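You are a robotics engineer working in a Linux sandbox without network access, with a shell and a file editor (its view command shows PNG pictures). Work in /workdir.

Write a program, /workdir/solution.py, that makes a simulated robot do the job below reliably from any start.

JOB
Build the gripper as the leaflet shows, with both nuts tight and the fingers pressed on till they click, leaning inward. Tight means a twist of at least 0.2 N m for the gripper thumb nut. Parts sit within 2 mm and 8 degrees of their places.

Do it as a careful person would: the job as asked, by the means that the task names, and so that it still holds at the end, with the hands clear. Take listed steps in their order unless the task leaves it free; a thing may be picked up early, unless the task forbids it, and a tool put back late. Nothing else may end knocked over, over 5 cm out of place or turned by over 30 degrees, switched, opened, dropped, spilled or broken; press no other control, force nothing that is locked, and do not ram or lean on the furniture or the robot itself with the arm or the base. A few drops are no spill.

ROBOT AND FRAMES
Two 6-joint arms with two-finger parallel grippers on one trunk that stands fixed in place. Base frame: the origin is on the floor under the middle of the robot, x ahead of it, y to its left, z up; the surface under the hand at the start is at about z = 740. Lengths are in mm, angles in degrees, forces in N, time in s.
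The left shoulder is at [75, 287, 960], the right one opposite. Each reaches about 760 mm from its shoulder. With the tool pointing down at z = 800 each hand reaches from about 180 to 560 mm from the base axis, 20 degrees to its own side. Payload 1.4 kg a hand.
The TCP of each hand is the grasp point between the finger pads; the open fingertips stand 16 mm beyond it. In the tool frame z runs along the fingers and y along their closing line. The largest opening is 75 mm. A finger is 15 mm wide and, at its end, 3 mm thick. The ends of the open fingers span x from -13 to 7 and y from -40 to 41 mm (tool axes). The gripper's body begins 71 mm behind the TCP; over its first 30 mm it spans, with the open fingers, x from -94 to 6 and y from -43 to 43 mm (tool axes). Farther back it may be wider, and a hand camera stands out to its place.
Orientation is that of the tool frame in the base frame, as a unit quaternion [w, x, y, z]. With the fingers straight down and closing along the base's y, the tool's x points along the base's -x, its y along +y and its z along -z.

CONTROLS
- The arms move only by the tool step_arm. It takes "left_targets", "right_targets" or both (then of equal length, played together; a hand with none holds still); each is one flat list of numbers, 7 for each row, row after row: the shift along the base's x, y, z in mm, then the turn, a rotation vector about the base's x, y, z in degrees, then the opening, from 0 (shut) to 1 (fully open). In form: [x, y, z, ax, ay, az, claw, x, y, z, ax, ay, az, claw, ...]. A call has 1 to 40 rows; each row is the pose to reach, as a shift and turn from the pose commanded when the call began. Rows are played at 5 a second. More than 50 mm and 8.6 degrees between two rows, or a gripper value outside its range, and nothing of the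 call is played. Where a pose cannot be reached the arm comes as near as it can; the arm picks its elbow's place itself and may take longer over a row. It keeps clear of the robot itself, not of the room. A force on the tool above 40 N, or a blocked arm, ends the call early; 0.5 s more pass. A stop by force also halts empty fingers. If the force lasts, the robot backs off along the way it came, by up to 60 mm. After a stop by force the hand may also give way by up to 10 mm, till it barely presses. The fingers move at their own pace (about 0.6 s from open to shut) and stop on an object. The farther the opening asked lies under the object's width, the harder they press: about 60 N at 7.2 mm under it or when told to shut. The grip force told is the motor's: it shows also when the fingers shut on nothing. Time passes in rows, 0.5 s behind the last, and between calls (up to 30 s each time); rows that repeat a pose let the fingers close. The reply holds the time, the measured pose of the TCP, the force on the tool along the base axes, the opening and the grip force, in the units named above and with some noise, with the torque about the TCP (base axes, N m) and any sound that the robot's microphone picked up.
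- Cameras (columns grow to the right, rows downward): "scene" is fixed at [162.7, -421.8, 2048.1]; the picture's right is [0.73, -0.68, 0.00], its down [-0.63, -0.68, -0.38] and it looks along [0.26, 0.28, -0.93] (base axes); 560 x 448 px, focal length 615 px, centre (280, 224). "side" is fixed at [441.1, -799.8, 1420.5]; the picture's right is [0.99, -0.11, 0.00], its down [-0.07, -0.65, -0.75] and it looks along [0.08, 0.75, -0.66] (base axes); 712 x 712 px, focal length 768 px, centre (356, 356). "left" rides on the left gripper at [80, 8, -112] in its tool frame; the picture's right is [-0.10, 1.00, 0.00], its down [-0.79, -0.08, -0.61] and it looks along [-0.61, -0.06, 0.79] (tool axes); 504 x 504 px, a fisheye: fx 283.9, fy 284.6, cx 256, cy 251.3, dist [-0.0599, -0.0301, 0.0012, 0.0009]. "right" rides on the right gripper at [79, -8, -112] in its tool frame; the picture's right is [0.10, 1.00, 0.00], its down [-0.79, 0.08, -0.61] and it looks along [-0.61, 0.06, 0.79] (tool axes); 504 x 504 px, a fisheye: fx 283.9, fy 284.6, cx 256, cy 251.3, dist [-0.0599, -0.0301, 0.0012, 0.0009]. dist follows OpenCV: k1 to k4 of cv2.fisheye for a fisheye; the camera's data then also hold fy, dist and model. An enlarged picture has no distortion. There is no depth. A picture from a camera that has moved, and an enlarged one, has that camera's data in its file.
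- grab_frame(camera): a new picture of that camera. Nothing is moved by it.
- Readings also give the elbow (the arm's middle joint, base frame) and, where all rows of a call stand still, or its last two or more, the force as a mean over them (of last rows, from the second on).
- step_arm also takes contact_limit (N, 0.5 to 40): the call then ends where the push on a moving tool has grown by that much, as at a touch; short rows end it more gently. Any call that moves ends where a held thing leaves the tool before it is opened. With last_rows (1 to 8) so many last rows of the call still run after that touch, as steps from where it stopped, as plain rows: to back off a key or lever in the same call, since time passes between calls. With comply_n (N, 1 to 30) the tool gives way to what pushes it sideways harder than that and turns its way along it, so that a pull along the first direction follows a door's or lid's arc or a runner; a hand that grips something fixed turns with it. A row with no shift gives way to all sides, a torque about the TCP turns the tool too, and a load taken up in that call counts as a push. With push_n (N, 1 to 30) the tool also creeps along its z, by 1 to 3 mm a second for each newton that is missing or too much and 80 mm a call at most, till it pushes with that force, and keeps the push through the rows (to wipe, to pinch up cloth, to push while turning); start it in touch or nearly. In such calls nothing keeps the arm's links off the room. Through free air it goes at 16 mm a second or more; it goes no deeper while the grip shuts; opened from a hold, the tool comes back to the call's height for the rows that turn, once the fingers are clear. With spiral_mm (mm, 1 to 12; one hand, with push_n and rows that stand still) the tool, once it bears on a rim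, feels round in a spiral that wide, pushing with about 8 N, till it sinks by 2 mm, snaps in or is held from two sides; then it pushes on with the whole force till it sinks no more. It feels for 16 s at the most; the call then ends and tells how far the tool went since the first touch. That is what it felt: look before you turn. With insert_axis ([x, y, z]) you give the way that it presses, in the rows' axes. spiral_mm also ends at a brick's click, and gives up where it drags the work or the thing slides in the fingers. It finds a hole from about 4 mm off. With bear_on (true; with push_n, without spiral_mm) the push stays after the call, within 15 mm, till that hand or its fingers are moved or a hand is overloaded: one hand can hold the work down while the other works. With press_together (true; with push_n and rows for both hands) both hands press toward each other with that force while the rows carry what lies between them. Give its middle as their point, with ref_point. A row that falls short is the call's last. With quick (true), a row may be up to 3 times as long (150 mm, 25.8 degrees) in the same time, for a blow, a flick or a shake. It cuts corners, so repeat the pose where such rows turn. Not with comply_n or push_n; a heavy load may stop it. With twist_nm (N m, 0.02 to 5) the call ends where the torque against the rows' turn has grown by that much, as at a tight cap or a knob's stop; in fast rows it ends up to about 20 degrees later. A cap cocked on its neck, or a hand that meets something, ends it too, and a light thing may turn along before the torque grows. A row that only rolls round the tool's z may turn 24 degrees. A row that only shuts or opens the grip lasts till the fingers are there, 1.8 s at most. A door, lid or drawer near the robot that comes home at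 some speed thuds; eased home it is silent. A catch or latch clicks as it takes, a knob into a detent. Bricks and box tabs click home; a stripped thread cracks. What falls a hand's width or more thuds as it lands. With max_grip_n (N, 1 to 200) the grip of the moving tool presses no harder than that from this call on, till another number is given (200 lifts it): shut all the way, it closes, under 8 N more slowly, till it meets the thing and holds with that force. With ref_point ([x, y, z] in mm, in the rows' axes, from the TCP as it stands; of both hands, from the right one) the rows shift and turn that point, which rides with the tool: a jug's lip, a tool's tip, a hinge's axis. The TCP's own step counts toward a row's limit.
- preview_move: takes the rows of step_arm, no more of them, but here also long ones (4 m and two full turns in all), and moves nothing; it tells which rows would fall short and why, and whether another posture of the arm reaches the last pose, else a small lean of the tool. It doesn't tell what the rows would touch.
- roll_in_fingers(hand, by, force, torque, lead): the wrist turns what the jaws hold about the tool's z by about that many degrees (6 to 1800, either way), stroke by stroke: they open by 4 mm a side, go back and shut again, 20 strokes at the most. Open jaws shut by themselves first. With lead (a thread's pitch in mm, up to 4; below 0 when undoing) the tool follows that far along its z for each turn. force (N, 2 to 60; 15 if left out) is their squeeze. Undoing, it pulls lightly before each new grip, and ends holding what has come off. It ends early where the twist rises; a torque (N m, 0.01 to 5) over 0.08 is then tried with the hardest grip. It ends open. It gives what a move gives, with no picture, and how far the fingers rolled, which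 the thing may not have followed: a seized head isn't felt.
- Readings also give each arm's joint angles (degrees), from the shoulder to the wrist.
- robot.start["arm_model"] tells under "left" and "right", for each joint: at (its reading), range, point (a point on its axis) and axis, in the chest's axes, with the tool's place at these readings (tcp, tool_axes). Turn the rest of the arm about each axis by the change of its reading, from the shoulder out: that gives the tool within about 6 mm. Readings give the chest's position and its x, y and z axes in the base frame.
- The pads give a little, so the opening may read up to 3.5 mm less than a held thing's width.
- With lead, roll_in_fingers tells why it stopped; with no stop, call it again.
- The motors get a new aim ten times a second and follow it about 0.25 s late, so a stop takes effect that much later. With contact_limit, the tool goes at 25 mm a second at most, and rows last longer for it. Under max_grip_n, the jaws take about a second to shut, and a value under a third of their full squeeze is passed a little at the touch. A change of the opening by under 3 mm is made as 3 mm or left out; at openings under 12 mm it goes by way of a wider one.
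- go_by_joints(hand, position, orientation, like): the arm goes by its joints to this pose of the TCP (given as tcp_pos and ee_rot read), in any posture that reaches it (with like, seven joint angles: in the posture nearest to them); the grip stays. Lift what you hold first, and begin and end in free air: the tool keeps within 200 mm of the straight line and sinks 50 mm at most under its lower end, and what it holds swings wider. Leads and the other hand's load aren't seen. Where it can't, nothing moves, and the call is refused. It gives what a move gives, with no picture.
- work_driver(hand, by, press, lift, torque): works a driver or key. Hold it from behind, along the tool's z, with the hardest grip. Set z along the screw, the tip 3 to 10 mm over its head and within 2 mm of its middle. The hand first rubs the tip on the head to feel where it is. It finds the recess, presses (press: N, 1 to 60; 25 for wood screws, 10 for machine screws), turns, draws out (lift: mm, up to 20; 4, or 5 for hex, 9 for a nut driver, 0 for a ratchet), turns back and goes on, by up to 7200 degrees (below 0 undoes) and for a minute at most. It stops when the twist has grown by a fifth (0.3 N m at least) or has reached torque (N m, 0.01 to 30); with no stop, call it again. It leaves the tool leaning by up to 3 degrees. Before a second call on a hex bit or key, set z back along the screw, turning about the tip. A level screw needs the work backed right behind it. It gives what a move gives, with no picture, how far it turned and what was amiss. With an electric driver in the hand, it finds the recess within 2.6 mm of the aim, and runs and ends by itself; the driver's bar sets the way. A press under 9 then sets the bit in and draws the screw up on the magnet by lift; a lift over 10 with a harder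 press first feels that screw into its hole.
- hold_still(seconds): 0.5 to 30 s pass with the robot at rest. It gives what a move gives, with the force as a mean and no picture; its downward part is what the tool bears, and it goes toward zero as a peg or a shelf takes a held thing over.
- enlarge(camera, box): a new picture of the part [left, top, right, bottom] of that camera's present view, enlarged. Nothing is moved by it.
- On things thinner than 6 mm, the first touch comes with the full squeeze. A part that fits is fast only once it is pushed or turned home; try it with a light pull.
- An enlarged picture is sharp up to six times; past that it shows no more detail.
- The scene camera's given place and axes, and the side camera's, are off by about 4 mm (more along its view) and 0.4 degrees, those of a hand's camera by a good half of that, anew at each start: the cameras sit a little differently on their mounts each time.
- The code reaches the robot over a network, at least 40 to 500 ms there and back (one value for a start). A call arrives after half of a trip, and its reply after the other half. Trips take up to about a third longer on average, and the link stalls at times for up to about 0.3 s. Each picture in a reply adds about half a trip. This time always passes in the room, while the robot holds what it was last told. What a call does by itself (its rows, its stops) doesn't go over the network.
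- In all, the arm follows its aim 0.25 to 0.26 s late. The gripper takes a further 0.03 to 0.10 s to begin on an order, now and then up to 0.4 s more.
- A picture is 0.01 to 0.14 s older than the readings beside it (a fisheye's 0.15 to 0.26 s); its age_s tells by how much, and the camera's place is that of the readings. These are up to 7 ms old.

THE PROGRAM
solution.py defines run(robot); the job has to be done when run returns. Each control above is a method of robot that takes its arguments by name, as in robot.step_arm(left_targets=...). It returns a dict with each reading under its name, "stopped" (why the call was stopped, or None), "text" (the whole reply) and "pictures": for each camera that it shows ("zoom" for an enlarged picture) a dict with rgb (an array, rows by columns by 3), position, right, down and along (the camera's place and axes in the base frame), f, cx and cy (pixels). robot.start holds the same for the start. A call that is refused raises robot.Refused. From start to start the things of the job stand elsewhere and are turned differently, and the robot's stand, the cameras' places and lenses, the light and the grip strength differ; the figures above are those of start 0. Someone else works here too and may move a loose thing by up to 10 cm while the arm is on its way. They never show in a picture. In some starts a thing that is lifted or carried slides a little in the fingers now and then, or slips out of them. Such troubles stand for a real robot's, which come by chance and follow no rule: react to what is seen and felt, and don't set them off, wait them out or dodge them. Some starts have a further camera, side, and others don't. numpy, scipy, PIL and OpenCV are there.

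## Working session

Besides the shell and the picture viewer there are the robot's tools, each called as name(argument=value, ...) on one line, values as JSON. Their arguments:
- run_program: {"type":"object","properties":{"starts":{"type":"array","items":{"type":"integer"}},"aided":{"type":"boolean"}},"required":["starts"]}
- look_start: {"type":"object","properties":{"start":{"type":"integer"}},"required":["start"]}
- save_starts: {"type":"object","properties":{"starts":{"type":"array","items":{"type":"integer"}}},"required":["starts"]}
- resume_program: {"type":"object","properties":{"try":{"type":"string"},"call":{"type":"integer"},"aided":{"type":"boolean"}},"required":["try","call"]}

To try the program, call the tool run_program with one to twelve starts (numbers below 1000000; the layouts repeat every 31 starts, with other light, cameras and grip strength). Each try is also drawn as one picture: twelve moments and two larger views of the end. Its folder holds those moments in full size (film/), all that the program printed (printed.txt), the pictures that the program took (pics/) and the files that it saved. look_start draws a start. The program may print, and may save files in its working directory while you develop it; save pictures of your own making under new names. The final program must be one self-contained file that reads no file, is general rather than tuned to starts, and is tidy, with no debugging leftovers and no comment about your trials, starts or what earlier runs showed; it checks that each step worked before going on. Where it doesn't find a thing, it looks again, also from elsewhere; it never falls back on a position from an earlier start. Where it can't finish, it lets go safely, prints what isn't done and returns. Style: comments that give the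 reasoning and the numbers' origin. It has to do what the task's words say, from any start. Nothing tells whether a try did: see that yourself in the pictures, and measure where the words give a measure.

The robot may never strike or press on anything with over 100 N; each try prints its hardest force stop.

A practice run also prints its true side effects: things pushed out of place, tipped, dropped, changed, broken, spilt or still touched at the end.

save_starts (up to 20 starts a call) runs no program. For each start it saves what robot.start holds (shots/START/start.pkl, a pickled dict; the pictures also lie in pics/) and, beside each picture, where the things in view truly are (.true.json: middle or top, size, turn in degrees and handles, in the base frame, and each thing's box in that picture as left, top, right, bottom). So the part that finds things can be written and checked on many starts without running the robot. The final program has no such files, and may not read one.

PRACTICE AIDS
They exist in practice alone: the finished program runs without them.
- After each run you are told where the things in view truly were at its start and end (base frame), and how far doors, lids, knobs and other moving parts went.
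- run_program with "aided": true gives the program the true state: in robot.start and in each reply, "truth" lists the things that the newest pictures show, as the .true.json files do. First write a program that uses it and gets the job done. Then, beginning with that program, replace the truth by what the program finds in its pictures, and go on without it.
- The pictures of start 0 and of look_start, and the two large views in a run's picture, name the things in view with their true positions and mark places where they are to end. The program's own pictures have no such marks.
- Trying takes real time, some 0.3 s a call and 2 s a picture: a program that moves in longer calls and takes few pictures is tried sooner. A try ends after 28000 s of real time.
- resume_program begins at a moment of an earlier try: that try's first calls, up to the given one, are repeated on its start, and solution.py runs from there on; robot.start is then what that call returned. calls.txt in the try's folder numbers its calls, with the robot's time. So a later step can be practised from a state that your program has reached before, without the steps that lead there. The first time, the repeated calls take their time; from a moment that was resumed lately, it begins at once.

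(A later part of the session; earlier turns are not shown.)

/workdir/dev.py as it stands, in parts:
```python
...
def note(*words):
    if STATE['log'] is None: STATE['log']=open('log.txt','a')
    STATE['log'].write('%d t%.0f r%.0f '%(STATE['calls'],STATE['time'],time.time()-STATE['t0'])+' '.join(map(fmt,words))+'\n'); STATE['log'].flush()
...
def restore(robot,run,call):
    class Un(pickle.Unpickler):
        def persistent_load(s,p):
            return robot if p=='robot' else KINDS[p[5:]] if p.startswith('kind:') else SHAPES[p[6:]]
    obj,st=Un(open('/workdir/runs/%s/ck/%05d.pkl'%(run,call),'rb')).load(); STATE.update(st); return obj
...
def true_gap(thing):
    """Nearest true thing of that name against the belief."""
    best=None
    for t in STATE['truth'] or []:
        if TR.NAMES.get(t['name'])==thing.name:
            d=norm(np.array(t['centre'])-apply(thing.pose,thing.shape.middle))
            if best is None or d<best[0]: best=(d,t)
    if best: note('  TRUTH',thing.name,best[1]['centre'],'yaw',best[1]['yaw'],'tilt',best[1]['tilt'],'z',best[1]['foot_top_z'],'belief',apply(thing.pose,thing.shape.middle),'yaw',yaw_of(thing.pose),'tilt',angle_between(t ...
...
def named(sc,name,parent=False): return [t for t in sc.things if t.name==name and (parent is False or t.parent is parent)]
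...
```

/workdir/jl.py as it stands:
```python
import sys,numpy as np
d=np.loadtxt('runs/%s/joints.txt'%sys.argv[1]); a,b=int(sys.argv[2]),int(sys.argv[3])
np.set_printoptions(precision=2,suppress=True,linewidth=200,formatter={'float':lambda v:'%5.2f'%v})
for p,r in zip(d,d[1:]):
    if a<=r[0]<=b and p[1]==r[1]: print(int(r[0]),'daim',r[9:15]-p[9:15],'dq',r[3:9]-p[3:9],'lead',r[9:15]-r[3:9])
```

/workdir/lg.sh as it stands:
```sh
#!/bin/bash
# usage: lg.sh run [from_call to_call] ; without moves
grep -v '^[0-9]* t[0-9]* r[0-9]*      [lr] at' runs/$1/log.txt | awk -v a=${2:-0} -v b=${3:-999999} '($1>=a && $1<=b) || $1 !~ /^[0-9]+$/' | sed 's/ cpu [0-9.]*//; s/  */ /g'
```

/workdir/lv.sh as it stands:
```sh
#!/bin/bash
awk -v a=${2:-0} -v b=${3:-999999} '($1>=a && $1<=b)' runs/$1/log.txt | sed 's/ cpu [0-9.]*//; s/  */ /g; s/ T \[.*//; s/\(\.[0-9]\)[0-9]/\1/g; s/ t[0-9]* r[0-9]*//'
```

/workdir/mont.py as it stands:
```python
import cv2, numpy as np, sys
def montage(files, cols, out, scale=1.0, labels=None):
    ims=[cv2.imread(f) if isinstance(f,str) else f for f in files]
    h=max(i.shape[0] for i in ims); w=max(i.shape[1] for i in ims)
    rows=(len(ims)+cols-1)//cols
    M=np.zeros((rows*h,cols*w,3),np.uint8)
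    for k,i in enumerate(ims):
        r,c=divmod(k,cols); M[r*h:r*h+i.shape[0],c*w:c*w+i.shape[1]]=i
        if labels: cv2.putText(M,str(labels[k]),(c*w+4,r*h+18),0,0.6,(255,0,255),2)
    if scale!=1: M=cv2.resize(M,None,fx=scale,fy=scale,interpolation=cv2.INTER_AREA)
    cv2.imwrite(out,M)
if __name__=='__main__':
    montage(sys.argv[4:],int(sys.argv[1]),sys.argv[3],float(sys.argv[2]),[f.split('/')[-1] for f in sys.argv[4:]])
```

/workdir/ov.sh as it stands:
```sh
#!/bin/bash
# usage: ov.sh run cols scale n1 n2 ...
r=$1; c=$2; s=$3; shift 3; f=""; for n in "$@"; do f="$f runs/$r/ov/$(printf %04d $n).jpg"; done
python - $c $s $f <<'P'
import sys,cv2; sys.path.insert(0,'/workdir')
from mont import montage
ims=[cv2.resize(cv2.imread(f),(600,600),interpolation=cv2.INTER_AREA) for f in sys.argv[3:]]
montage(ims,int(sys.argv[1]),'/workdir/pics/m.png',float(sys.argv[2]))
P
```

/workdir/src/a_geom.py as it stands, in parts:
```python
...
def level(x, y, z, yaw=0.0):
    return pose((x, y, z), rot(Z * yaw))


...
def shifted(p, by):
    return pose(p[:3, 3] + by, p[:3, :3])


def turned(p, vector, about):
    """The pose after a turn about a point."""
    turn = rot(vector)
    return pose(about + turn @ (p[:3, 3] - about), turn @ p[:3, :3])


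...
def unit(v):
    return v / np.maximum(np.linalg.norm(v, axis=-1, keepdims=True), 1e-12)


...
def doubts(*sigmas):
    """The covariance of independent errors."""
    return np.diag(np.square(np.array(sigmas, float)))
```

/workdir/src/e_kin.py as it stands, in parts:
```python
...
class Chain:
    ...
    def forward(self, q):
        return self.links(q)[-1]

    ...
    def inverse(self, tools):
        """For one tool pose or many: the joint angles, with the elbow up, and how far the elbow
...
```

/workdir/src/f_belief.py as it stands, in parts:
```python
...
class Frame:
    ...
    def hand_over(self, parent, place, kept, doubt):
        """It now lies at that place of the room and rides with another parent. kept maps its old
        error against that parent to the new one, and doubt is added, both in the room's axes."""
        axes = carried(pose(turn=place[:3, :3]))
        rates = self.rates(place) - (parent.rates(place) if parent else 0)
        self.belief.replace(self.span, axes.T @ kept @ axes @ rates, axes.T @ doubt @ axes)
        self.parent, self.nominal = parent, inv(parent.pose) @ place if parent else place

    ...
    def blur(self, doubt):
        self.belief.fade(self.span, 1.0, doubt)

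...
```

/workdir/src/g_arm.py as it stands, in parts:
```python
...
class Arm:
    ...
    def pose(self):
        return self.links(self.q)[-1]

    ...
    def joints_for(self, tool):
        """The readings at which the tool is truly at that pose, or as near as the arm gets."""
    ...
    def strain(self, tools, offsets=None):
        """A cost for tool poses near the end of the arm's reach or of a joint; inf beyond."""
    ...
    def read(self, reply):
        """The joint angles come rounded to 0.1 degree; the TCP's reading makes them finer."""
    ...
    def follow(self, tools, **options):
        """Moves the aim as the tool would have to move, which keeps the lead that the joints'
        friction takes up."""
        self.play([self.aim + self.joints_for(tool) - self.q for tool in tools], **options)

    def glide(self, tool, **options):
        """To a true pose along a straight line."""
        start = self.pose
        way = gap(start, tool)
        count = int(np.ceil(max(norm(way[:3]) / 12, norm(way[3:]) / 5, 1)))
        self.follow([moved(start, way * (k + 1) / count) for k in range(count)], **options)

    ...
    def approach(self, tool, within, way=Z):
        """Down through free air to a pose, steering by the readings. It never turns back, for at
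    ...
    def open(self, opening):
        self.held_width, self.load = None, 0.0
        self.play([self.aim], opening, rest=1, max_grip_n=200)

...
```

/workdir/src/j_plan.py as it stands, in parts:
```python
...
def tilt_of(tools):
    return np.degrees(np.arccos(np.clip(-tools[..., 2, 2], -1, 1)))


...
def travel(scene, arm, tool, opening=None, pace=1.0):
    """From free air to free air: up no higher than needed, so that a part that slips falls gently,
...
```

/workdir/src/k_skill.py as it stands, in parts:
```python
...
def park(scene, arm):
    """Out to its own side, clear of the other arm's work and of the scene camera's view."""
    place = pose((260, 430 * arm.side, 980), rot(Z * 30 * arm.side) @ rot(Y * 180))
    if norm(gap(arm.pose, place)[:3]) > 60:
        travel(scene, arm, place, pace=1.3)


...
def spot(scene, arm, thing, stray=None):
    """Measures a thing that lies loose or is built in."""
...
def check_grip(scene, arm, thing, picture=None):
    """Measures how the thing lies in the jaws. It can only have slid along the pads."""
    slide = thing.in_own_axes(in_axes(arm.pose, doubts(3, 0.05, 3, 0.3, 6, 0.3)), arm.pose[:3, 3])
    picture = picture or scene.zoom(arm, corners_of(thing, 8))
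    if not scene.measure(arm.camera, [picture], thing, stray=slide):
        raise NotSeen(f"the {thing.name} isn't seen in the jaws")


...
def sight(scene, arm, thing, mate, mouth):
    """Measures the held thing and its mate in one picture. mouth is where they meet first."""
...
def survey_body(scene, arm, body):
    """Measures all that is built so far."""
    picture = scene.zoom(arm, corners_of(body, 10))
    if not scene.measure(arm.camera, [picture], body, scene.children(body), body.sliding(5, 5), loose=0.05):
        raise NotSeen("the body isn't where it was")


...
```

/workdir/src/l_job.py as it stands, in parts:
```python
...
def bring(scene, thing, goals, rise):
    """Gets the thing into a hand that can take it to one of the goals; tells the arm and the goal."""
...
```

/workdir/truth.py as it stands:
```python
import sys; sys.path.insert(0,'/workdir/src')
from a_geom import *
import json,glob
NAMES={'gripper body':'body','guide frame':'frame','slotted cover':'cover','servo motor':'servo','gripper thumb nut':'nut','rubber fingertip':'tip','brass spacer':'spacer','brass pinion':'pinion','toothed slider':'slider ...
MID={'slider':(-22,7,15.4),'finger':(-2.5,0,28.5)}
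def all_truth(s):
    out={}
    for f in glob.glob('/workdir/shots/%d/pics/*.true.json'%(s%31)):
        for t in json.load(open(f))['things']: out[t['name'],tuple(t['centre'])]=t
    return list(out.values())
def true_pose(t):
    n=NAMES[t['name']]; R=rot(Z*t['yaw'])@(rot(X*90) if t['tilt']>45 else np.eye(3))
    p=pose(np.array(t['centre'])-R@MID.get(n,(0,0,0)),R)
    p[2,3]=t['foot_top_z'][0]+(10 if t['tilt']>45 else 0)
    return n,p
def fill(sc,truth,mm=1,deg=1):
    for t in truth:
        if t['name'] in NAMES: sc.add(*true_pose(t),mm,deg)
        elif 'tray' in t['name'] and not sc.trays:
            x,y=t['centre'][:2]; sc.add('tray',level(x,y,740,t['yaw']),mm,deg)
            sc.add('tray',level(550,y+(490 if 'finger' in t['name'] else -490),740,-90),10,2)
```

run_program(starts=[0,5,11], aided=true)

```text
start 0: the program ran to its end; ended at 314 s after 112 calls; force stops 0; side effects: none; picture: runs/015_start0/film.png
truly, at the start (base frame, mm): gripper body middle [520.0, -96.0, 784.0], turned -83.0 degrees; servo motor middle [548.0, 89.0, 770.0], turned -91.0 degrees; guide frame middle [622.0, 153.0, 752.0], turned -91.0 degrees; brass pinion middle [530.0, 170.0, 749.0], turned 75.0 degrees; slotted cover middle [622.0, -345.0, 755.0], turned -90.0 degrees; brass spacer middle [551.0, 234.0, 750.0], turned -91.0 degrees; toothed slider middle [484.0, 177.0, 759.0], turned -91.0 degrees; rubber fingertip middle [474.0, -381.0, 757.0], turned -96.0 degrees; brass spacer middle [483.0, 236.0, 750.0], turned -91.0 degrees; toothed slider middle [482.0, 89.0, 759.0], turned -91.0 degrees; rubber fingertip middle [542.0, -350.0, 757.0], turned 145.0 degrees; gripper thumb nut middle [519.0, -390.0, 751.0], turned 5.0 degrees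; gripper finger middle [545.0, -277.0, 772.0], turned -90.0 degrees; gripper thumb nut middle [531.0, -434.0, 751.0], turned 12.0 degrees; gripper finger middle [480.0, -266.0, 754.0], turned 22.0 degrees; gripper drive tray middle [555.0, 154.0, 746.0], turned -91.0 degrees
truly, at the end (base frame, mm): gripper body middle [520.0, -96.0, 784.0], turned -83.0 degrees; servo motor middle [548.0, 89.0, 770.0], turned -91.0 degrees; guide frame middle [622.0, 153.0, 752.0], turned -91.0 degrees; brass pinion middle [530.0, 170.0, 749.0], turned 75.0 degrees; slotted cover middle [622.0, -345.0, 755.0], turned -90.0 degrees; brass spacer middle [551.0, 234.0, 750.0], turned -91.0 degrees; toothed slider middle [484.0, 177.0, 759.0], turned -91.0 degrees; rubber fingertip middle [474.0, -381.0, 757.0], turned -96.0 degrees; brass spacer middle [483.0, 236.0, 750.0], turned -91.0 degrees; toothed slider middle [482.0, 89.0, 759.0], turned -91.0 degrees; rubber fingertip middle [542.0, -350.0, 757.0], turned 145.0 degrees; gripper thumb nut middle [519.0, -390.0, 751.0], turned 5.0 degrees; gripper finger middle [545.0, -277.0, 772.0], turned -90.0 degrees; gripper thumb nut middle [531.0, -434.0, 751.0], turned 12.0 degrees; gripper finger middle [480.0, -266.0, 754.0], turned 22.0 degrees; gripper drive tray middle [555.0, 154.0, 746.0], turned -91.0 degrees
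calls 112 real 143 cpu 1

start 5: the program ran to its end; ended at 0 s after 1 calls; force stops 0; side effects: none; picture: runs/015_start5/film.png
truly, at the start (base frame, mm): gripper body middle [552.0, 4.0, 784.0], turned -121.0 degrees; servo motor middle [545.0, 180.0, 770.0], turned -90.0 degrees; guide frame middle [618.0, 245.0, 752.0], turned -90.0 degrees; brass pinion middle [545.0, 243.0, 749.0], turned -90.0 degrees; slotted cover middle [629.0, -239.0, 755.0], turned -89.0 degrees; brass spacer middle [545.0, 325.0, 750.0], turned -90.0 degrees; toothed slider middle [479.0, 266.0, 759.0], turned -90.0 degrees; rubber fingertip middle [555.0, -212.0, 757.0], turned 167.0 degrees; brass spacer middle [477.0, 325.0, 750.0], turned -90.0 degrees; toothed slider middle [479.0, 178.0, 759.0], turned -90.0 degrees; rubber fingertip middle [489.0, -208.0, 757.0], turned 160.0 degrees; gripper thumb nut middle [553.0, -314.0, 751.0], turned -89.0 degrees; gripper finger middle [548.0, -145.0, 754.0], turned -110.0 degrees; gripper thumb nut middle [504.0, -331.0, 751.0], turned -127.0 degrees; gripper finger middle [483.0, -172.0, 772.0], turned -89.0 degrees; gripper finger tray middle [557.0, -239.0, 746.0], turned -89.0 degrees
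truly, at the end (base frame, mm): gripper body middle [552.0, 4.0, 784.0], turned -121.0 degrees; servo motor middle [545.0, 180.0, 770.0], turned -90.0 degrees; guide frame middle [618.0, 245.0, 752.0], turned -90.0 degrees; brass pinion middle [545.0, 243.0, 749.0], turned -90.0 degrees; slotted cover middle [629.0, -239.0, 755.0], turned -89.0 degrees; brass spacer middle [545.0, 325.0, 750.0], turned -90.0 degrees; toothed slider middle [479.0, 266.0, 759.0], turned -90.0 degrees; rubber fingertip middle [555.0, -212.0, 757.0], turned 167.0 degrees; brass spacer middle [477.0, 325.0, 750.0], turned -90.0 degrees; toothed slider middle [479.0, 178.0, 759.0], turned -90.0 degrees; rubber fingertip middle [489.0, -208.0, 757.0], turned 160.0 degrees; gripper thumb nut middle [553.0, -314.0, 751.0], turned -89.0 degrees; gripper finger middle [548.0, -145.0, 754.0], turned -110.0 degrees; gripper thumb nut middle [504.0, -331.0, 751.0], turned -127.0 degrees; gripper finger middle [483.0, -172.0, 772.0], turned -89.0 degrees; gripper finger tray middle [557.0, -239.0, 746.0], turned -89.0 degrees
^^^^^^^^^^^^
  File "/workdir/src/g_arm.py", line 148, in play
    self.read(self.robot.step_arm(**{self.hand + "_targets": targets}, **options))
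              ~~~~~~~~~~~~~~~~~~~^^^^^^^^^^^^^^^^^^^^^^^^^^^^^^^^^^^^^^^^^^^^^^^^
  File "/workdir/dev.py", line 25, in call
    r=f(**k); STATE['calls']+=1; STATE['time']=r.get('time_s',STATE['time'])
           ~~~~~~~~~~~~^^
Refused: row 4 steps farther than a row can; nothing moved

calls 0 real 0 cpu 1

start 11: the program ran to its end; ended at 0 s after 1 calls; force stops 0; side effects: none; picture: runs/015_start11/film.png
truly, at the start (base frame, mm): gripper body middle [453.0, -5.0, 784.0], turned -26.0 degrees; servo motor middle [545.0, 180.0, 770.0], turned -90.0 degrees; guide frame middle [618.0, 245.0, 752.0], turned -90.0 degrees; brass pinion middle [545.0, 278.0, 749.0], turned 6.0 degrees; slotted cover middle [622.0, -245.0, 755.0], turned -90.0 degrees; brass spacer middle [545.0, 325.0, 750.0], turned -90.0 degrees; toothed slider middle [479.0, 266.0, 759.0], turned -90.0 degrees; rubber fingertip middle [564.0, -263.0, 757.0], turned -51.0 degrees; brass spacer middle [477.0, 325.0, 750.0], turned -90.0 degrees; toothed slider middle [479.0, 178.0, 759.0], turned -90.0 degrees; rubber fingertip middle [590.0, -147.0, 757.0], turned 99.0 degrees; gripper thumb nut middle [545.0, -320.0, 751.0], turned -90.0 degrees; gripper finger middle [540.0, -207.0, 754.0], turned -21.0 degrees; gripper thumb nut middle [498.0, -286.0, 751.0], turned -65.0 degrees; gripper finger middle [477.0, -177.0, 772.0], turned -90.0 degrees; gripper finger tray middle [550.0, -245.0, 746.0], turned -90.0 degrees
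truly, at the end (base frame, mm): gripper body middle [453.0, -5.0, 784.0], turned -26.0 degrees; servo motor middle [545.0, 180.0, 770.0], turned -90.0 degrees; guide frame middle [618.0, 245.0, 752.0], turned -90.0 degrees; brass pinion middle [545.0, 278.0, 749.0], turned 6.0 degrees; slotted cover middle [622.0, -245.0, 755.0], turned -90.0 degrees; brass spacer middle [545.0, 325.0, 750.0], turned -90.0 degrees; toothed slider middle [479.0, 266.0, 759.0], turned -90.0 degrees; rubber fingertip middle [564.0, -263.0, 757.0], turned -51.0 degrees; brass spacer middle [477.0, 325.0, 750.0], turned -90.0 degrees; toothed slider middle [479.0, 178.0, 759.0], turned -90.0 degrees; rubber fingertip middle [590.0, -147.0, 757.0], turned 99.0 degrees; gripper thumb nut middle [545.0, -320.0, 751.0], turned -90.0 degrees; gripper finger middle [540.0, -207.0, 754.0], turned -21.0 degrees; gripper thumb nut middle [498.0, -286.0, 751.0], turned -65.0 degrees; gripper finger middle [477.0, -177.0, 772.0], turned -90.0 degrees; gripper finger tray middle [550.0, -245.0, 746.0], turned -90.0 degrees
^^^^^^^^^^^^
  File "/workdir/src/g_arm.py", line 148, in play
    self.read(self.robot.step_arm(**{self.hand + "_targets": targets}, **options))
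              ~~~~~~~~~~~~~~~~~~~^^^^^^^^^^^^^^^^^^^^^^^^^^^^^^^^^^^^^^^^^^^^^^^^
  File "/workdir/dev.py", line 25, in call
    r=f(**k); STATE['calls']+=1; STATE['time']=r.get('time_s',STATE['time'])
           ~~~~~~~~~~~~^^
Refused: row 4 steps farther than a row can; nothing moved

calls 0 real 0 cpu 1
```

```bash
cd /workdir; sed -i 's/place, pace=1.3)/place)/' src/k_skill.py; cut -d' ' -f4- runs/015_start0/log.txt
```

```text
dq per mm down [0.00 -0.02 0.27 -0.24 0.00 0.00]
right up20 s4 mean [-0.98 -0.73 -1.46] sd [0.95 0.85 2.96 0.23 0.32 0.01] first [0.94 -0.49 4.24] deep [0.15 0.59 -3.43 -0.27 0.30 -3.69]
right up30 s5 mean [-1.41 -0.83 -5.05] sd [0.69 0.80 2.08 0.19 0.26 0.07] first [0.38 0.34 0.16] deep [0.04 -0.23 -0.05 0.36 -0.23 0.76]
right up20 s2 mean [-0.92 -0.30 -2.91] sd [0.73 0.37 1.29 0.11 0.14 0.06] first [-0.38 -0.85 -2.67] deep [0.97 0.54 2.99 -0.02 -0.69 -1.77]
right all25 s4 mean [-1.89 -0.27 -6.03] sd [0.56 0.27 1.39 0.08 0.15 0.12] first [0.32 0.64 1.34] deep [-0.49 0.57 3.21 0.73 0.42 0.83]
right joint mean [-1.74 -0.14 -7.20] sd [0.81 0.46 0.97 0.14 0.15 0.10] first [-0.04 -0.21 0.07] deep [0.54 0.17 2.18 0.74 0.20 -0.29]
right dither mean [-0.55 -0.01 -0.73] sd [0.60 0.53 1.87 0.14 0.21 0.08] first [0.10 -0.60 -1.37] deep [-0.42 0.43 -1.14 0.13 -0.48 -2.95]
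dq per mm down [0.00 0.04 0.16 -0.20 0.00 0.00]
left up20 s4 mean [1.11 0.30 4.50] sd [0.46 0.68 1.34 0.15 0.18 0.05] first [1.37 0.73 3.21] deep [-0.32 0.22 0.92 0.38 -0.50 0.62]
left up30 s5 mean [0.61 0.07 3.72] sd [0.60 0.34 0.80 0.09 0.10 0.07] first [0.97 0.51 0.05] deep [0.47 0.57 -0.14 1.17 0.13 2.89]
left up20 s2 mean [0.76 0.16 3.52] sd [0.28 0.50 1.72 0.17 0.20 0.06] first [0.04 -0.56 -0.51] deep [-0.37 -0.06 0.17 -0.83 -0.18 -0.23]
left all25 s4 mean [0.25 -0.61 3.38] sd [0.59 0.45 1.60 0.17 0.17 0.07] first [0.17 -1.24 2.11] deep [0.18 -0.61 1.93 0.25 -1.05 3.09]
left joint mean [0.70 -1.31 6.92] sd [0.28 0.42 0.42 0.14 0.09 0.12] first [-0.02 -0.77 -0.51] deep [-0.10 0.30 -0.90 -0.29 -0.54 -0.44]
left dither mean [0.05 0.89 -1.85] sd [0.86 0.53 1.05 0.13 0.09 0.10] first [-0.03 -1.67 1.72] deep [-0.17 -0.34 1.16 -0.26 0.68 0.35]
END
```

```bash
cd /workdir; cat > solution.py <<'E'
import sys; sys.path.insert(0,'/workdir')
from dev import *
def push(arm,n,rows=5,**k):
    way=gap(arm.chain.forward(arm.q),arm.chain.forward(arm.joints_for(shifted(arm.pose,-3*Z))))[:3]
    p0=arm.pose
    r=arm.robot.step_arm(**{arm.hand+'_targets':[0,0,0,0,0,0,arm.opening/75]*rows},push_n=n,insert_axis=[float(v) for v in unit(way)],**k)
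    arm.read(r); arm.aim=arm.q.copy(); note('PUSH',n,k,'moved',gap(p0,arm.pose),'F',r[arm.hand+'_wrist_force'],r['stopped'],[l for l in r['text'].split('\n') if not l.startswith(('left_','right_','chest','time'))][:3])
@guarded
def run(robot):
    sc=restore(robot,'013_start0',780)
    body=named(sc,'body')[0]
    nut=named(sc,'nut')[0]; arm=sc.arms[1]
    seat=lambda: body.pose@level(66,0,74.6)
    alikes=list(nut.kind.alike)
    arm,goal=bring(sc,nut,[seat()@a for a in alikes],14)
    best=None
    for a in alikes:
        t=seat()@a@inv(nut.local); t2=turned(t,-Z*150,seat()[:3,3])
        c=max(arm.strain(t),arm.strain(t2),arm.strain(turned(t,-Z*75,seat()[:3,3])))
        c=c+abs(arm.chain.inverse(turned(t,-Z*75,seat()[:3,3]))[0][5])/100
        if best is None or c<best[0]: best=(c,a)
    a=best[1]
    def tool(h): return shifted(seat()@a@inv(nut.local),Z*h)
    def see():
        sight(sc,arm,nut,body,seat()[:3,3]+Z*14); note('seen',gap(seat(),nut.pose)[:3]); true_gap(nut); true_gap(body)
    travel(sc,arm,tool(40)); survey_body(sc,arm,body); check_grip(sc,arm,nut)
    arm.approach(tool(21),0.6); see()
    arm.approach(tool(18),0.5)
    push(arm,2); see()
    push(arm,5,spiral_mm=4); see()
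    def turn(by,n,**k):
        s=arm.pose; c=nut.pose[:3,3]
        arm.follow([turned(s,Z*by*(i+1)/n,c) for i in range(n)],**k)
    turn(-150,24,push_n=3); arm.aim=arm.q.copy(); see()
    for k in range(3):
        arm.glide(shifted(arm.pose,Z*5)); note('pulled',gap(seat(),nut.pose)[:3])
    see()
E
```

```text
(no output)
```

resume_program(try="013_start0", call=780, aided=true)

```text
start 0: the program ran to its end; ended at 922 s after 47 calls; force stops 0; side effects: gr nut0 is still touched; picture: runs/016_start0/film.png
truly, at the start (base frame, mm): gripper body middle [520.0, -96.0, 784.0], turned -83.0 degrees; servo motor middle [548.0, 89.0, 770.0], turned -91.0 degrees; guide frame middle [622.0, 153.0, 752.0], turned -91.0 degrees; brass pinion middle [530.0, 170.0, 749.0], turned 75.0 degrees; slotted cover middle [622.0, -345.0, 755.0], turned -90.0 degrees; brass spacer middle [551.0, 234.0, 750.0], turned -91.0 degrees; toothed slider middle [484.0, 177.0, 759.0], turned -91.0 degrees; rubber fingertip middle [474.0, -381.0, 757.0], turned -96.0 degrees; brass spacer middle [483.0, 236.0, 750.0], turned -91.0 degrees; toothed slider middle [482.0, 89.0, 759.0], turned -91.0 degrees; rubber fingertip middle [542.0, -350.0, 757.0], turned 145.0 degrees; gripper thumb nut middle [519.0, -390.0, 751.0], turned 5.0 degrees; gripper finger middle [545.0, -277.0, 772.0], turned -90.0 degrees; gripper thumb nut middle [531.0, -434.0, 751.0], turned 12.0 degrees; gripper finger middle [480.0, -266.0, 754.0], turned 22.0 degrees; gripper drive tray middle [555.0, 154.0, 746.0], turned -91.0 degrees
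truly, at the end (base frame, mm): gripper body middle [351.0, -6.0, 784.0], turned 0.0 degrees; guide frame middle [351.0, -6.0, 801.0], turned -180.0 degrees; brass pinion middle [351.0, -6.0, 803.0], turned -89.0 degrees; slotted cover middle [351.0, -6.0, 812.0], turned 0.0 degrees; toothed slider middle [354.0, 1.0, 814.0], turned 0.0 degrees; rubber fingertip middle [474.0, -381.0, 757.0], turned -96.0 degrees; toothed slider middle [347.0, -13.0, 814.0], turned -180.0 degrees; rubber fingertip middle [542.0, -350.0, 757.0], turned 145.0 degrees; gripper thumb nut middle [417.0, -5.0, 829.0], turned -90.0 degrees; gripper finger middle [545.0, -277.0, 772.0], turned -90.0 degrees; gripper thumb nut middle [531.0, -434.0, 751.0], turned 12.0 degrees; gripper finger middle [480.0, -266.0, 754.0], turned 22.0 degrees; gripper drive tray middle [555.0, 154.0, 746.0], turned -91.0 degrees; gripper finger tray middle [550.0, -345.0, 746.0], turned -90.0 degrees; gripper leaflet middle [812.0, -197.0, 873.0], turned -89.0 degrees
calls 827 real 94 cpu 3
```

```bash
cd /workdir; r=$(ls runs | tail -1); ./lv.sh $r 800 900 | cut -c1-420 | grep -v '^ ' | grep -v ' m[0-9]'
```

```text
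801 r at [416.0 -9.3 858.6] moved [-0.3 0.0 -6.5 0.3 -0.3 -0.0] aim+ [-0.6 1.6 -6.3] lead [-0.1 3.3 7.5] w 24.9 F [6.1 4.5 -0.7]
802 r at [416.3 -7.6 857.6] moved [0.2 1.7 -1.0 0.6 -0.0 0.1] aim+ [-0.4 1.6 -3.0] lead [-1.1 3.4 5.5] w 24.9 F [4.1 3.4 0.6]
803 r at [415.9 -7.4 855.7] moved [-0.3 0.1 -1.8 -0.0 0.0 0.0] aim+ [-0.6 0.5 -2.5] lead [-1.2 3.5 5.0] w 24.9 F [5.1 3.6 0.1]
804 r at [415.2 -8.1 852.3] moved [-0.7 -0.6 -3.3 -0.1 0.1 -0.0] aim+ [-0.4 0.3 -1.6] lead [-0.9 4.6 6.7] w 24.9 F [6.3 4.1 -0.3]
805 r at [415.0 -8.1 852.2] moved [-0.1 -0.0 -0.1 -0.0 0.0 0.0] aim+ [-0.0 0.7 0.0] lead [-0.7 5.3 6.8] w 24.9 F [0.9 -0.1 -1.1]
806 r at [414.1 -7.1 852.3] moved [-0.8 0.9 0.0 -0.0 -0.0 0.1] aim+ [0.0 0.8 0.0] lead [0.2 5.1 6.8] w 24.9 F [1.8 0.5 -1.0]
807 r at [414.3 -6.7 852.6] moved [0.1 0.3 0.3 0.0 -0.0 0.0] aim+ [0.6 0.2 0.0] lead [0.3 4.6 6.0] w 24.9 F [-2.3 -2.8 -1.8]
808 r at [414.0 -6.1 852.7] moved [-0.2 0.6 0.0 0.0 -0.0 0.0] aim+ [0.5 -0.0 0.0] lead [1.0 3.9 5.8] w 24.9 F [-2.2 -3.0 -1.4]
809 r at [414.4 -5.8 853.2] moved [0.4 0.3 0.4 0.0 -0.0 0.0] aim+ [0.7 -0.4 -0.0] lead [1.1 3.2 5.2] w 24.9 F [-3.7 -4.7 -2.8]
810 seen [-0.2 1.4 21.9]
810 TRUTH nut [416.0, -4.0, 844.0] yaw 59.0 tilt 1 z [837.0, 851.0] belief [414.9 -4.7 843.3] yaw 90.1 tilt 0.3
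810 TRUTH body [351.0, -6.0, 784.0] yaw 0.0 tilt 0 z [740.0, 828.0] belief [349.2 -6.4 784.0] yaw 0.2 tilt 0.0
811 r at [415.8 -4.0 853.8] moved [0.7 1.2 -0.6 0.3 -0.2 -0.0] aim+ [0.1 -0.8 -2.5] lead [0.6 1.1 2.7] w 24.9 F [-0.8 -1.1 -1.2]
812 r at [414.7 -5.0 850.2] moved [-1.1 -1.0 -3.6 -0.1 0.2 0.0] aim+ [-0.3 -1.6 -2.1] lead [0.9 1.1 4.4] w 24.9 F [4.8 3.9 0.1]
813 r at [414.1 -5.6 848.8] moved [-0.5 -0.5 -1.3 -0.1 0.1 0.1] aim+ [0.3 -1.0 -0.0] lead [1.2 1.2 5.8] w 24.9 F [5.2 4.9 -0.7]
814 r at [414.1 -5.9 848.8] moved [-0.0 -0.3 -0.0 -0.0 0.0 0.1] aim+ [0.6 -0.7 -0.0] lead [1.2 1.4 5.6] w 24.9 F [4.5 5.0 -1.0]
815 r at [414.3 -6.1 848.7] moved [0.1 -0.2 -0.0 -0.0 0.0 0.1] aim+ [0.6 -0.5 -0.0] lead [1.8 1.0 5.8] w 24.9 F [3.4 4.8 -1.1]
816 r at [414.4 -6.1 848.6] moved [0.1 -0.0 -0.0 0.0 -0.0 -0.0] aim+ [0.5 -0.4 -0.0] lead [2.2 0.7 5.8] w 24.9 F [3.8 3.8 -0.4]
817 r at [415.0 -6.7 848.5] moved [0.5 -0.5 -0.0 0.0 -0.0 0.0] aim+ [0.5 -0.4 -0.0] lead [2.2 0.8 5.9] w 24.9 F [3.0 4.6 0.5]
818 PUSH 2 {} moved [1.0 0.9 -8.6 0.4 -0.3 0.0] F [4.0, 5.3, 1.1] None ["right joints allow a turn about the tool's z of: [170.0, -70.0]"]
819 seen [0.4 0.2 7.4]
819 TRUTH nut [417.0, -6.0, 829.0] yaw 59.0 tilt 0 z [822.0, 836.0] belief [415.6 -5.8 828.8] yaw 90.6 tilt 0.1
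819 TRUTH body [351.0, -6.0, 784.0] yaw 0.0 tilt 0 z [740.0, 828.0] belief [349.3 -6.4 784.0] yaw 0.2 tilt 0.0
820 PUSH 5 {'spiral_mm': 4} moved [0.0 0.9 -3.0 0.3 -0.0 0.1] F [-5.0, -2.7, 6.6] None ["right joints allow a turn about the tool's z of: [170.0, -70.0]", 'the right tool went since the first touch: [0.2, 0.1, -1.8]']
821 seen [0.4 0.4 5.1]
821 TRUTH nut [417.0, -6.0, 829.0] yaw 59.0 tilt 0 z [822.0, 836.0] belief [415.8 -5.7 826.5] yaw 90.8 tilt 0.1
821 TRUTH body [351.0, -6.0, 784.0] yaw 0.0 tilt 0 z [740.0, 828.0] belief [349.4 -6.4 784.0] yaw 0.2 tilt 0.0
822 r at [417.4 -5.8 836.3] moved [1.5 0.4 -0.9 -1.5 0.2 -148.5] aim+ [-0.2 1.3 0.6] lead [-2.2 1.1 0.0] w 24.9 F [3.9 2.4 7.4]
823 seen [0.4 0.0 4.5]
823 TRUTH nut [417.0, -5.0, 829.0] yaw -90.0 tilt 0 z [822.0, 836.0] belief [416.3 -6.2 825.9] yaw -58.0 tilt 1.3
823 TRUTH body [351.0, -6.0, 784.0] yaw 0.0 tilt 0 z [740.0, 828.0] belief [349.8 -6.7 784.0] yaw 0.3 tilt 0.0
824 r at [415.6 -5.6 836.8] moved [-0.5 0.0 0.2 0.0 0.0 0.1] aim+ [-0.0 -0.0 5.0] lead [0.0 0.1 4.8] w 24.9 F [2.0 0.0 3.5]
824 pulled [-0.0 0.0 4.7]
825 r at [415.6 -5.6 837.1] moved [0.0 0.0 0.2 0.0 -0.0 0.0] aim+ [-0.0 -0.0 5.0] lead [-0.0 0.0 9.5] w 24.9 F [-0.4 -0.1 2.2]
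825 pulled [-0.0 0.0 5.0]
826 r at [415.4 -5.8 837.6] moved [-0.2 -0.2 0.5 -0.0 0.0 -0.0] aim+ [-0.1 -0.1 5.0] lead [0.2 0.1 14.0] w 24.9 F [0.7 -0.6 -1.6]
826 pulled [-0.3 -0.1 5.5]
827 seen [0.3 0.0 5.4]
827 TRUTH nut [417.0, -5.0, 829.0] yaw -90.0 tilt 0 z [822.0, 836.0] belief [416.2 -6.2 826.8] yaw -58.0 tilt 1.4
827 TRUTH body [351.0, -6.0, 784.0] yaw 0.0 tilt 0 z [740.0, 828.0] belief [349.7 -6.7 784.0] yaw 0.3 tilt 0.1
827 END
```

```bash
cd /workdir; ./lv.sh 016_start0 800 900 | grep ' m[0-9]'; python jl.py 016_start0 817 827;  ./ov.sh 016_start0 4 0.66 121 122 123 124 125 126 127 128
```

```text
800 m118 nut +0 held q 0.5 n 70 d [0.0 -0.0 0.1 -0.0 -0.1 0.0] sd [0.0 0.1 0.2]
810 m119 nut +0 held q 0.5 n 69 d [0.0 -0.0 0.0 0.0 0.0 0.0] sd [0.0 0.1 0.2]
810 m120 body +8 q 0.5 n 235 d [0.0 -0.4 -0.3 -0.0 0.0 0.1] sd [0.1 0.1 0.1]
819 m121 nut +0 held q 0.6 n 70 d [0.0 -0.0 0.0 0.0 -0.1 -0.0] sd [0.0 0.1 0.2]
819 m122 body +8 q 0.5 n 211 d [0.7 0.0 0.0 0.0 -0.0 -0.0] sd [0.1 0.1 0.1]
821 m123 nut +0 held q 0.6 n 64 d [0.0 -0.0 0.3 -0.0 -0.1 -0.0] sd [0.0 0.1 0.2]
821 m124 body +8 q 0.5 n 214 d [0.3 -0.3 -0.9 -0.0 0.0 -0.0] sd [0.1 0.1 0.1]
823 m125 nut +0 held q 0.6 n 68 d [0.0 -0.0 0.2 -0.1 -0.1 0.0] sd [0.0 0.1 0.2]
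823 m126 body +8 q 0.5 n 222 d [2.3 -0.8 -0.7 0.0 -0.3 0.2] sd [0.1 0.1 0.2]
827 m127 nut +0 held q 0.6 n 69 d [0.0 0.0 0.1 -0.0 -0.0 0.0] sd [0.0 0.1 0.1]
827 m128 body +8 q 0.5 n 231 d [0.0 -0.2 0.2 0.0 -0.0 0.0] sd [0.1 0.1 0.1]
817 daim [-0.07  0.03 -0.05  0.02  0.00 -0.07] dq [-0.09 -0.01  0.05 -0.05 -0.00 -0.10] lead [-0.15 -0.90  0.21 -0.34 -0.15 -0.29]
822 daim [-8.58 -7.38 17.84 -9.26  1.19 141.33] dq [-9.22 -6.54 15.01 -7.11  0.47 139.30] lead [ 0.49 -1.74  3.04 -2.50  0.57  1.74]
824 daim [-0.49  1.42 -3.65  3.42 -0.57 -1.75] dq [-0.01 -0.05  0.04  0.02  0.01 -0.01] lead [ 0.01 -0.27 -0.65  0.91 -0.01  0.00]
825 daim [-0.00 -0.32 -0.60  0.93 -0.00 -0.00] dq [-0.00 -0.03 -0.00  0.02 -0.00 -0.00] lead [ 0.01 -0.56 -1.25  1.82 -0.01  0.00]
826 daim [-0.00 -0.32 -0.61  0.93 -0.00 -0.00] dq [ 0.01 -0.09  0.03  0.10  0.00 -0.00] lead [-0.01 -0.79 -1.88  2.64 -0.02  0.00]
```

View /workdir/pics/m.png

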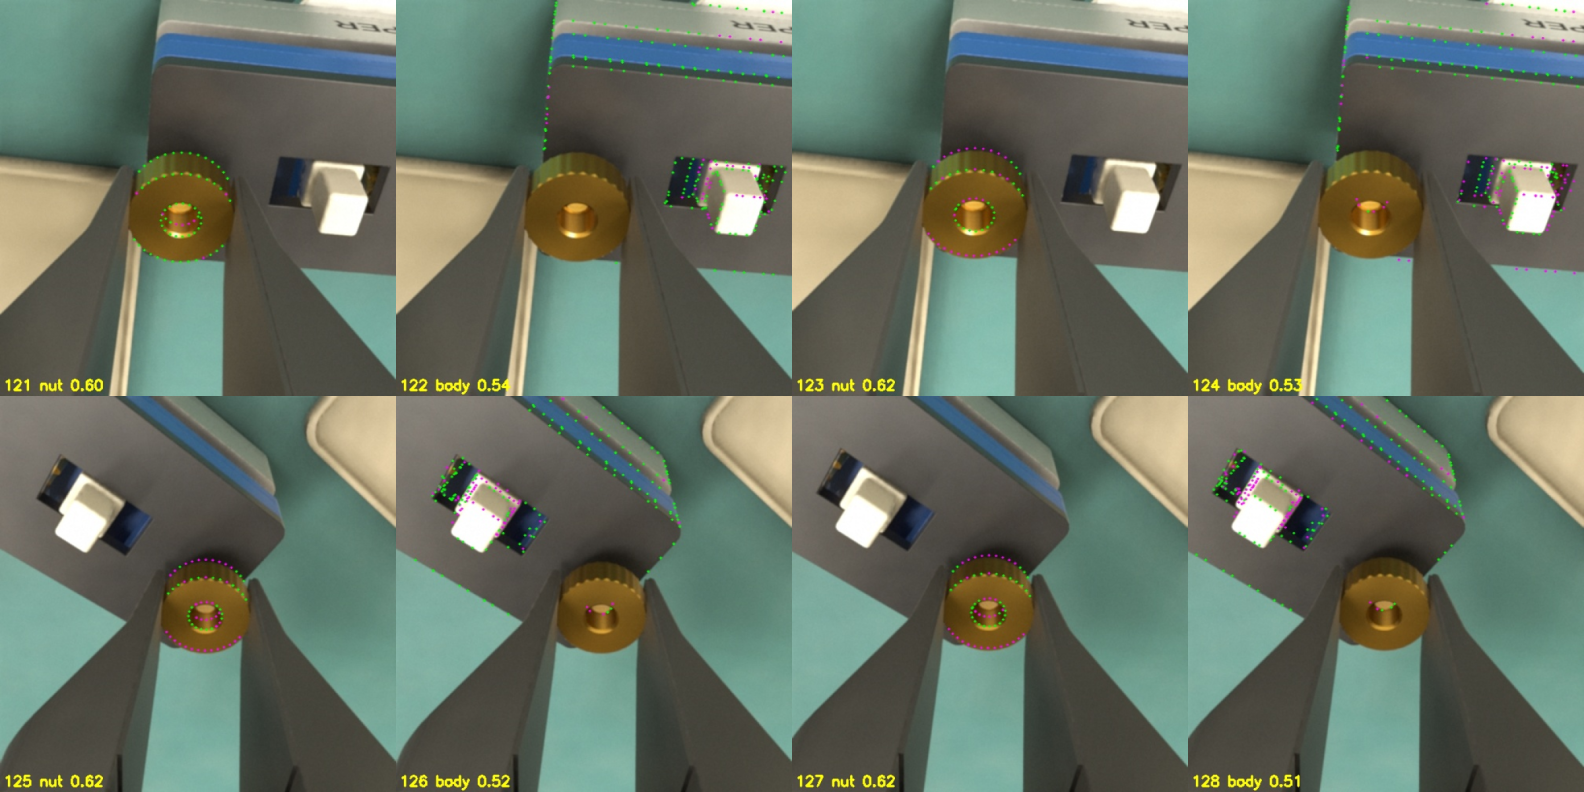

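```bash
cd /workdir; python - <<'E'
s=open('solution.py').read()
a=s.index("    push(arm,2); see()")
s=s[:a]+'''    push(arm,2); nut.blur(doubts(0.3,0.3,1.5,1,1,0.01)); see()
    STATE['verbose']=True
    nut.hand_over(body,nut.pose,np.zeros((6,6)),doubts(0.3,0.3,1,0.3,0.3,0.01)); arm.held_width=None
    for k in range(6):
        p0=arm.pose
        r=robot.roll_in_fingers(hand='right',by=720,force=30,torque=0.35,lead=1.25); arm.read(r); arm.aim=arm.q.copy(); arm.opening=arm.width
        note('ROLL',gap(p0,arm.pose),arm.width,r['stopped'],[l for l in r['text'].split('\\n') if not l.startswith(('left_','right_','chest','time'))][:4])
        nut.blur(doubts(0.1,0.1,2,0.1,0.1,0.01))
        try: survey_body(sc,arm,body); spot(sc,arm,nut)
        except Trouble as e: note(e)
        note('seen',gap(seat(),nut.pose)[:3],'tool',gap(seat(),arm.pose)[:3],tilt_of(arm.pose)); true_gap(nut); true_gap(body)
        if 'twist' in r['text'] and 'no stop' not in r['text']: pass
'''
open('solution.py','w').write(s)
E
```

```text
(no output)
```

resume_program(try="013_start0", call=780, aided=true)

```text
start 0: the program ran to its end; ended at 1057 s after 49 calls; force stops 0; side effects: gr body is still touched; gr cover is still touched; picture: runs/017_start0/film.png
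truly, at the start (base frame, mm): gripper body middle [520.0, -96.0, 784.0], turned -83.0 degrees; servo motor middle [548.0, 89.0, 770.0], turned -91.0 degrees; guide frame middle [622.0, 153.0, 752.0], turned -91.0 degrees; brass pinion middle [530.0, 170.0, 749.0], turned 75.0 degrees; slotted cover middle [622.0, -345.0, 755.0], turned -90.0 degrees; brass spacer middle [551.0, 234.0, 750.0], turned -91.0 degrees; toothed slider middle [484.0, 177.0, 759.0], turned -91.0 degrees; rubber fingertip middle [474.0, -381.0, 757.0], turned -96.0 degrees; brass spacer middle [483.0, 236.0, 750.0], turned -91.0 degrees; toothed slider middle [482.0, 89.0, 759.0], turned -91.0 degrees; rubber fingertip middle [542.0, -350.0, 757.0], turned 145.0 degrees; gripper thumb nut middle [519.0, -390.0, 751.0], turned 5.0 degrees; gripper finger middle [545.0, -277.0, 772.0], turned -90.0 degrees; gripper thumb nut middle [531.0, -434.0, 751.0], turned 12.0 degrees; gripper finger middle [480.0, -266.0, 754.0], turned 22.0 degrees; gripper drive tray middle [555.0, 154.0, 746.0], turned -91.0 degrees
truly, at the end (base frame, mm): gripper body middle [351.0, -6.0, 784.0], turned 0.0 degrees; guide frame middle [352.0, -6.0, 801.0], turned -180.0 degrees; brass pinion middle [352.0, -6.0, 803.0], turned -86.0 degrees; slotted cover middle [351.0, -6.0, 812.0], turned 0.0 degrees; toothed slider middle [355.0, 1.0, 814.0], turned 0.0 degrees; rubber fingertip middle [474.0, -381.0, 757.0], turned -96.0 degrees; toothed slider middle [349.0, -13.0, 814.0], turned -180.0 degrees; rubber fingertip middle [542.0, -350.0, 757.0], turned 145.0 degrees; gripper thumb nut middle [440.0, -11.0, 747.0], turned 62.0 degrees; gripper finger middle [545.0, -277.0, 772.0], turned -90.0 degrees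; gripper thumb nut middle [531.0, -434.0, 751.0], turned 12.0 degrees; gripper finger middle [480.0, -266.0, 754.0], turned 22.0 degrees; gripper drive tray middle [555.0, 154.0, 746.0], turned -91.0 degrees; gripper finger tray middle [550.0, -345.0, 746.0], turned -90.0 degrees; gripper leaflet middle [812.0, -197.0, 873.0], turned -89.0 degrees
calls 829 real 347 cpu 3
```

```bash
cd /workdir; r=$(ls runs | tail -1); ./lg.sh $r 812 900 | cut -c1-420 | grep -v '^ ' | grep -v ' m[0-9]' | sed 's/"right joints allow[^"]*", //'
```

```text
812 t908 r62 STOP the grip shut on nothing
812 t908 r62 ROLL [-0.33 6.84 1.90 -0.34 0.57 -154.21] 7.20 the grip shut on nothing ['fingers rolled: 150.0', 'strokes: 2', 'stopped: the grip shut on nothing']
814 t908 r66 the nut isn't where it was
814 t908 r66 seen [0.22 0.30 8.89] tool [-1.50 4.14 27.27] 0.73
814 t908 r66 TRUTH nut [440.0, -11.0, 747.0] yaw 62.00 tilt 0 z [740.0, 754.0] belief [415.70 -5.94 830.28] yaw 90.01 tilt 0.66
814 t908 r66 TRUTH body [351.0, -6.0, 784.0] yaw 0.00 tilt 0 z [740.0, 828.0] belief [349.54 -6.57 784.04] yaw 0.34 tilt 0.05
815 t947 r132 STOP the arm has no room for the strokes
815 t947 r132 ROLL [2.61 -3.62 -10.12 0.75 0.62 -16.88] 7.20 the arm has no room for the strokes ['fingers rolled: 3.0', 'strokes: 3', 'stopped: the arm has no room for the strokes']
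817 t947 r135 the nut isn't where it was
817 t947 r135 seen [0.22 0.31 8.89] tool [0.49 0.36 16.93] 1.55
817 t947 r135 TRUTH nut [440.0, -11.0, 747.0] yaw 62.00 tilt 0 z [740.0, 754.0] belief [415.76 -5.95 830.27] yaw 90.01 tilt 0.65
817 t947 r135 TRUTH body [351.0, -6.0, 784.0] yaw 0.00 tilt 0 z [740.0, 828.0] belief [349.60 -6.58 784.05] yaw 0.34 tilt 0.04
818 t980 r194 STOP the arm has no room for the strokes
818 t980 r194 ROLL [-0.12 -0.11 0.33 0.90 0.19 0.09] 7.20 the arm has no room for the strokes ['fingers rolled: 3.0', 'strokes: 3', 'stopped: the arm has no room for the strokes']
820 t980 r197 the nut isn't where it was
820 t980 r197 seen [0.22 0.31 8.89] tool [0.28 -0.01 17.25] 2.23
820 t980 r197 TRUTH nut [440.0, -11.0, 747.0] yaw 62.00 tilt 0 z [740.0, 754.0] belief [415.79 -5.96 830.26] yaw 90.02 tilt 0.65
820 t980 r197 TRUTH body [351.0, -6.0, 784.0] yaw 0.00 tilt 0 z [740.0, 828.0] belief [349.61 -6.61 784.05] yaw 0.35 tilt 0.02
821 t1003 r240 STOP the arm has no room for the strokes
821 t1003 r240 ROLL [-0.64 1.56 -0.50 1.24 0.12 0.26] 7.00 the arm has no room for the strokes ['fingers rolled: 3.0', 'strokes: 3', 'stopped: the arm has no room for the strokes']
823 t1003 r243 the nut isn't where it was
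823 t1003 r243 seen [0.23 0.31 8.89] tool [-0.17 1.37 16.93] 3.26
823 t1003 r243 TRUTH nut [440.0, -11.0, 747.0] yaw 62.00 tilt 0 z [740.0, 754.0] belief [415.82 -5.99 830.24] yaw 90.03 tilt 0.64
823 t1003 r243 TRUTH body [351.0, -6.0, 784.0] yaw 0.00 tilt 0 z [740.0, 828.0] belief [349.63 -6.64 784.05] yaw 0.36 tilt 0.02
824 t1033 r296 STOP the arm has no room for the strokes
824 t1033 r296 ROLL [-0.74 -1.18 0.32 0.41 0.83 -0.65] 7.20 the arm has no room for the strokes ['fingers rolled: 3.0', 'strokes: 3', 'stopped: the arm has no room for the strokes']
826 t1033 r299 the nut isn't where it was
826 t1033 r299 seen [0.23 0.31 8.89] tool [-0.15 -0.16 17.33] 3.74
826 t1033 r299 TRUTH nut [440.0, -11.0, 747.0] yaw 62.00 tilt 0 z [740.0, 754.0] belief [415.82 -5.99 830.23] yaw 90.03 tilt 0.64
826 t1033 r299 TRUTH body [351.0, -6.0, 784.0] yaw 0.00 tilt 0 z [740.0, 828.0] belief [349.63 -6.65 784.05] yaw 0.36 tilt 0.01
827 t1057 r344 STOP the arm has no room for the strokes
827 t1057 r344 ROLL [0.23 0.74 0.21 0.72 0.01 0.32] 7.20 the arm has no room for the strokes ['fingers rolled: 3.0', 'strokes: 3', 'stopped: the arm has no room for the strokes']
829 t1057 r347 the nut isn't where it was
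829 t1057 r347 seen [0.23 0.31 8.89] tool [0.02 0.22 17.34] 4.24
829 t1057 r347 TRUTH nut [440.0, -11.0, 747.0] yaw 62.00 tilt 0 z [740.0, 754.0] belief [415.84 -6.01 830.23] yaw 90.03 tilt 0.64
829 t1057 r347 TRUTH body [351.0, -6.0, 784.0] yaw 0.00 tilt 0 z [740.0, 828.0] belief [349.64 -6.67 784.05] yaw 0.36 tilt 0.01
829 t1057 r347 END
```

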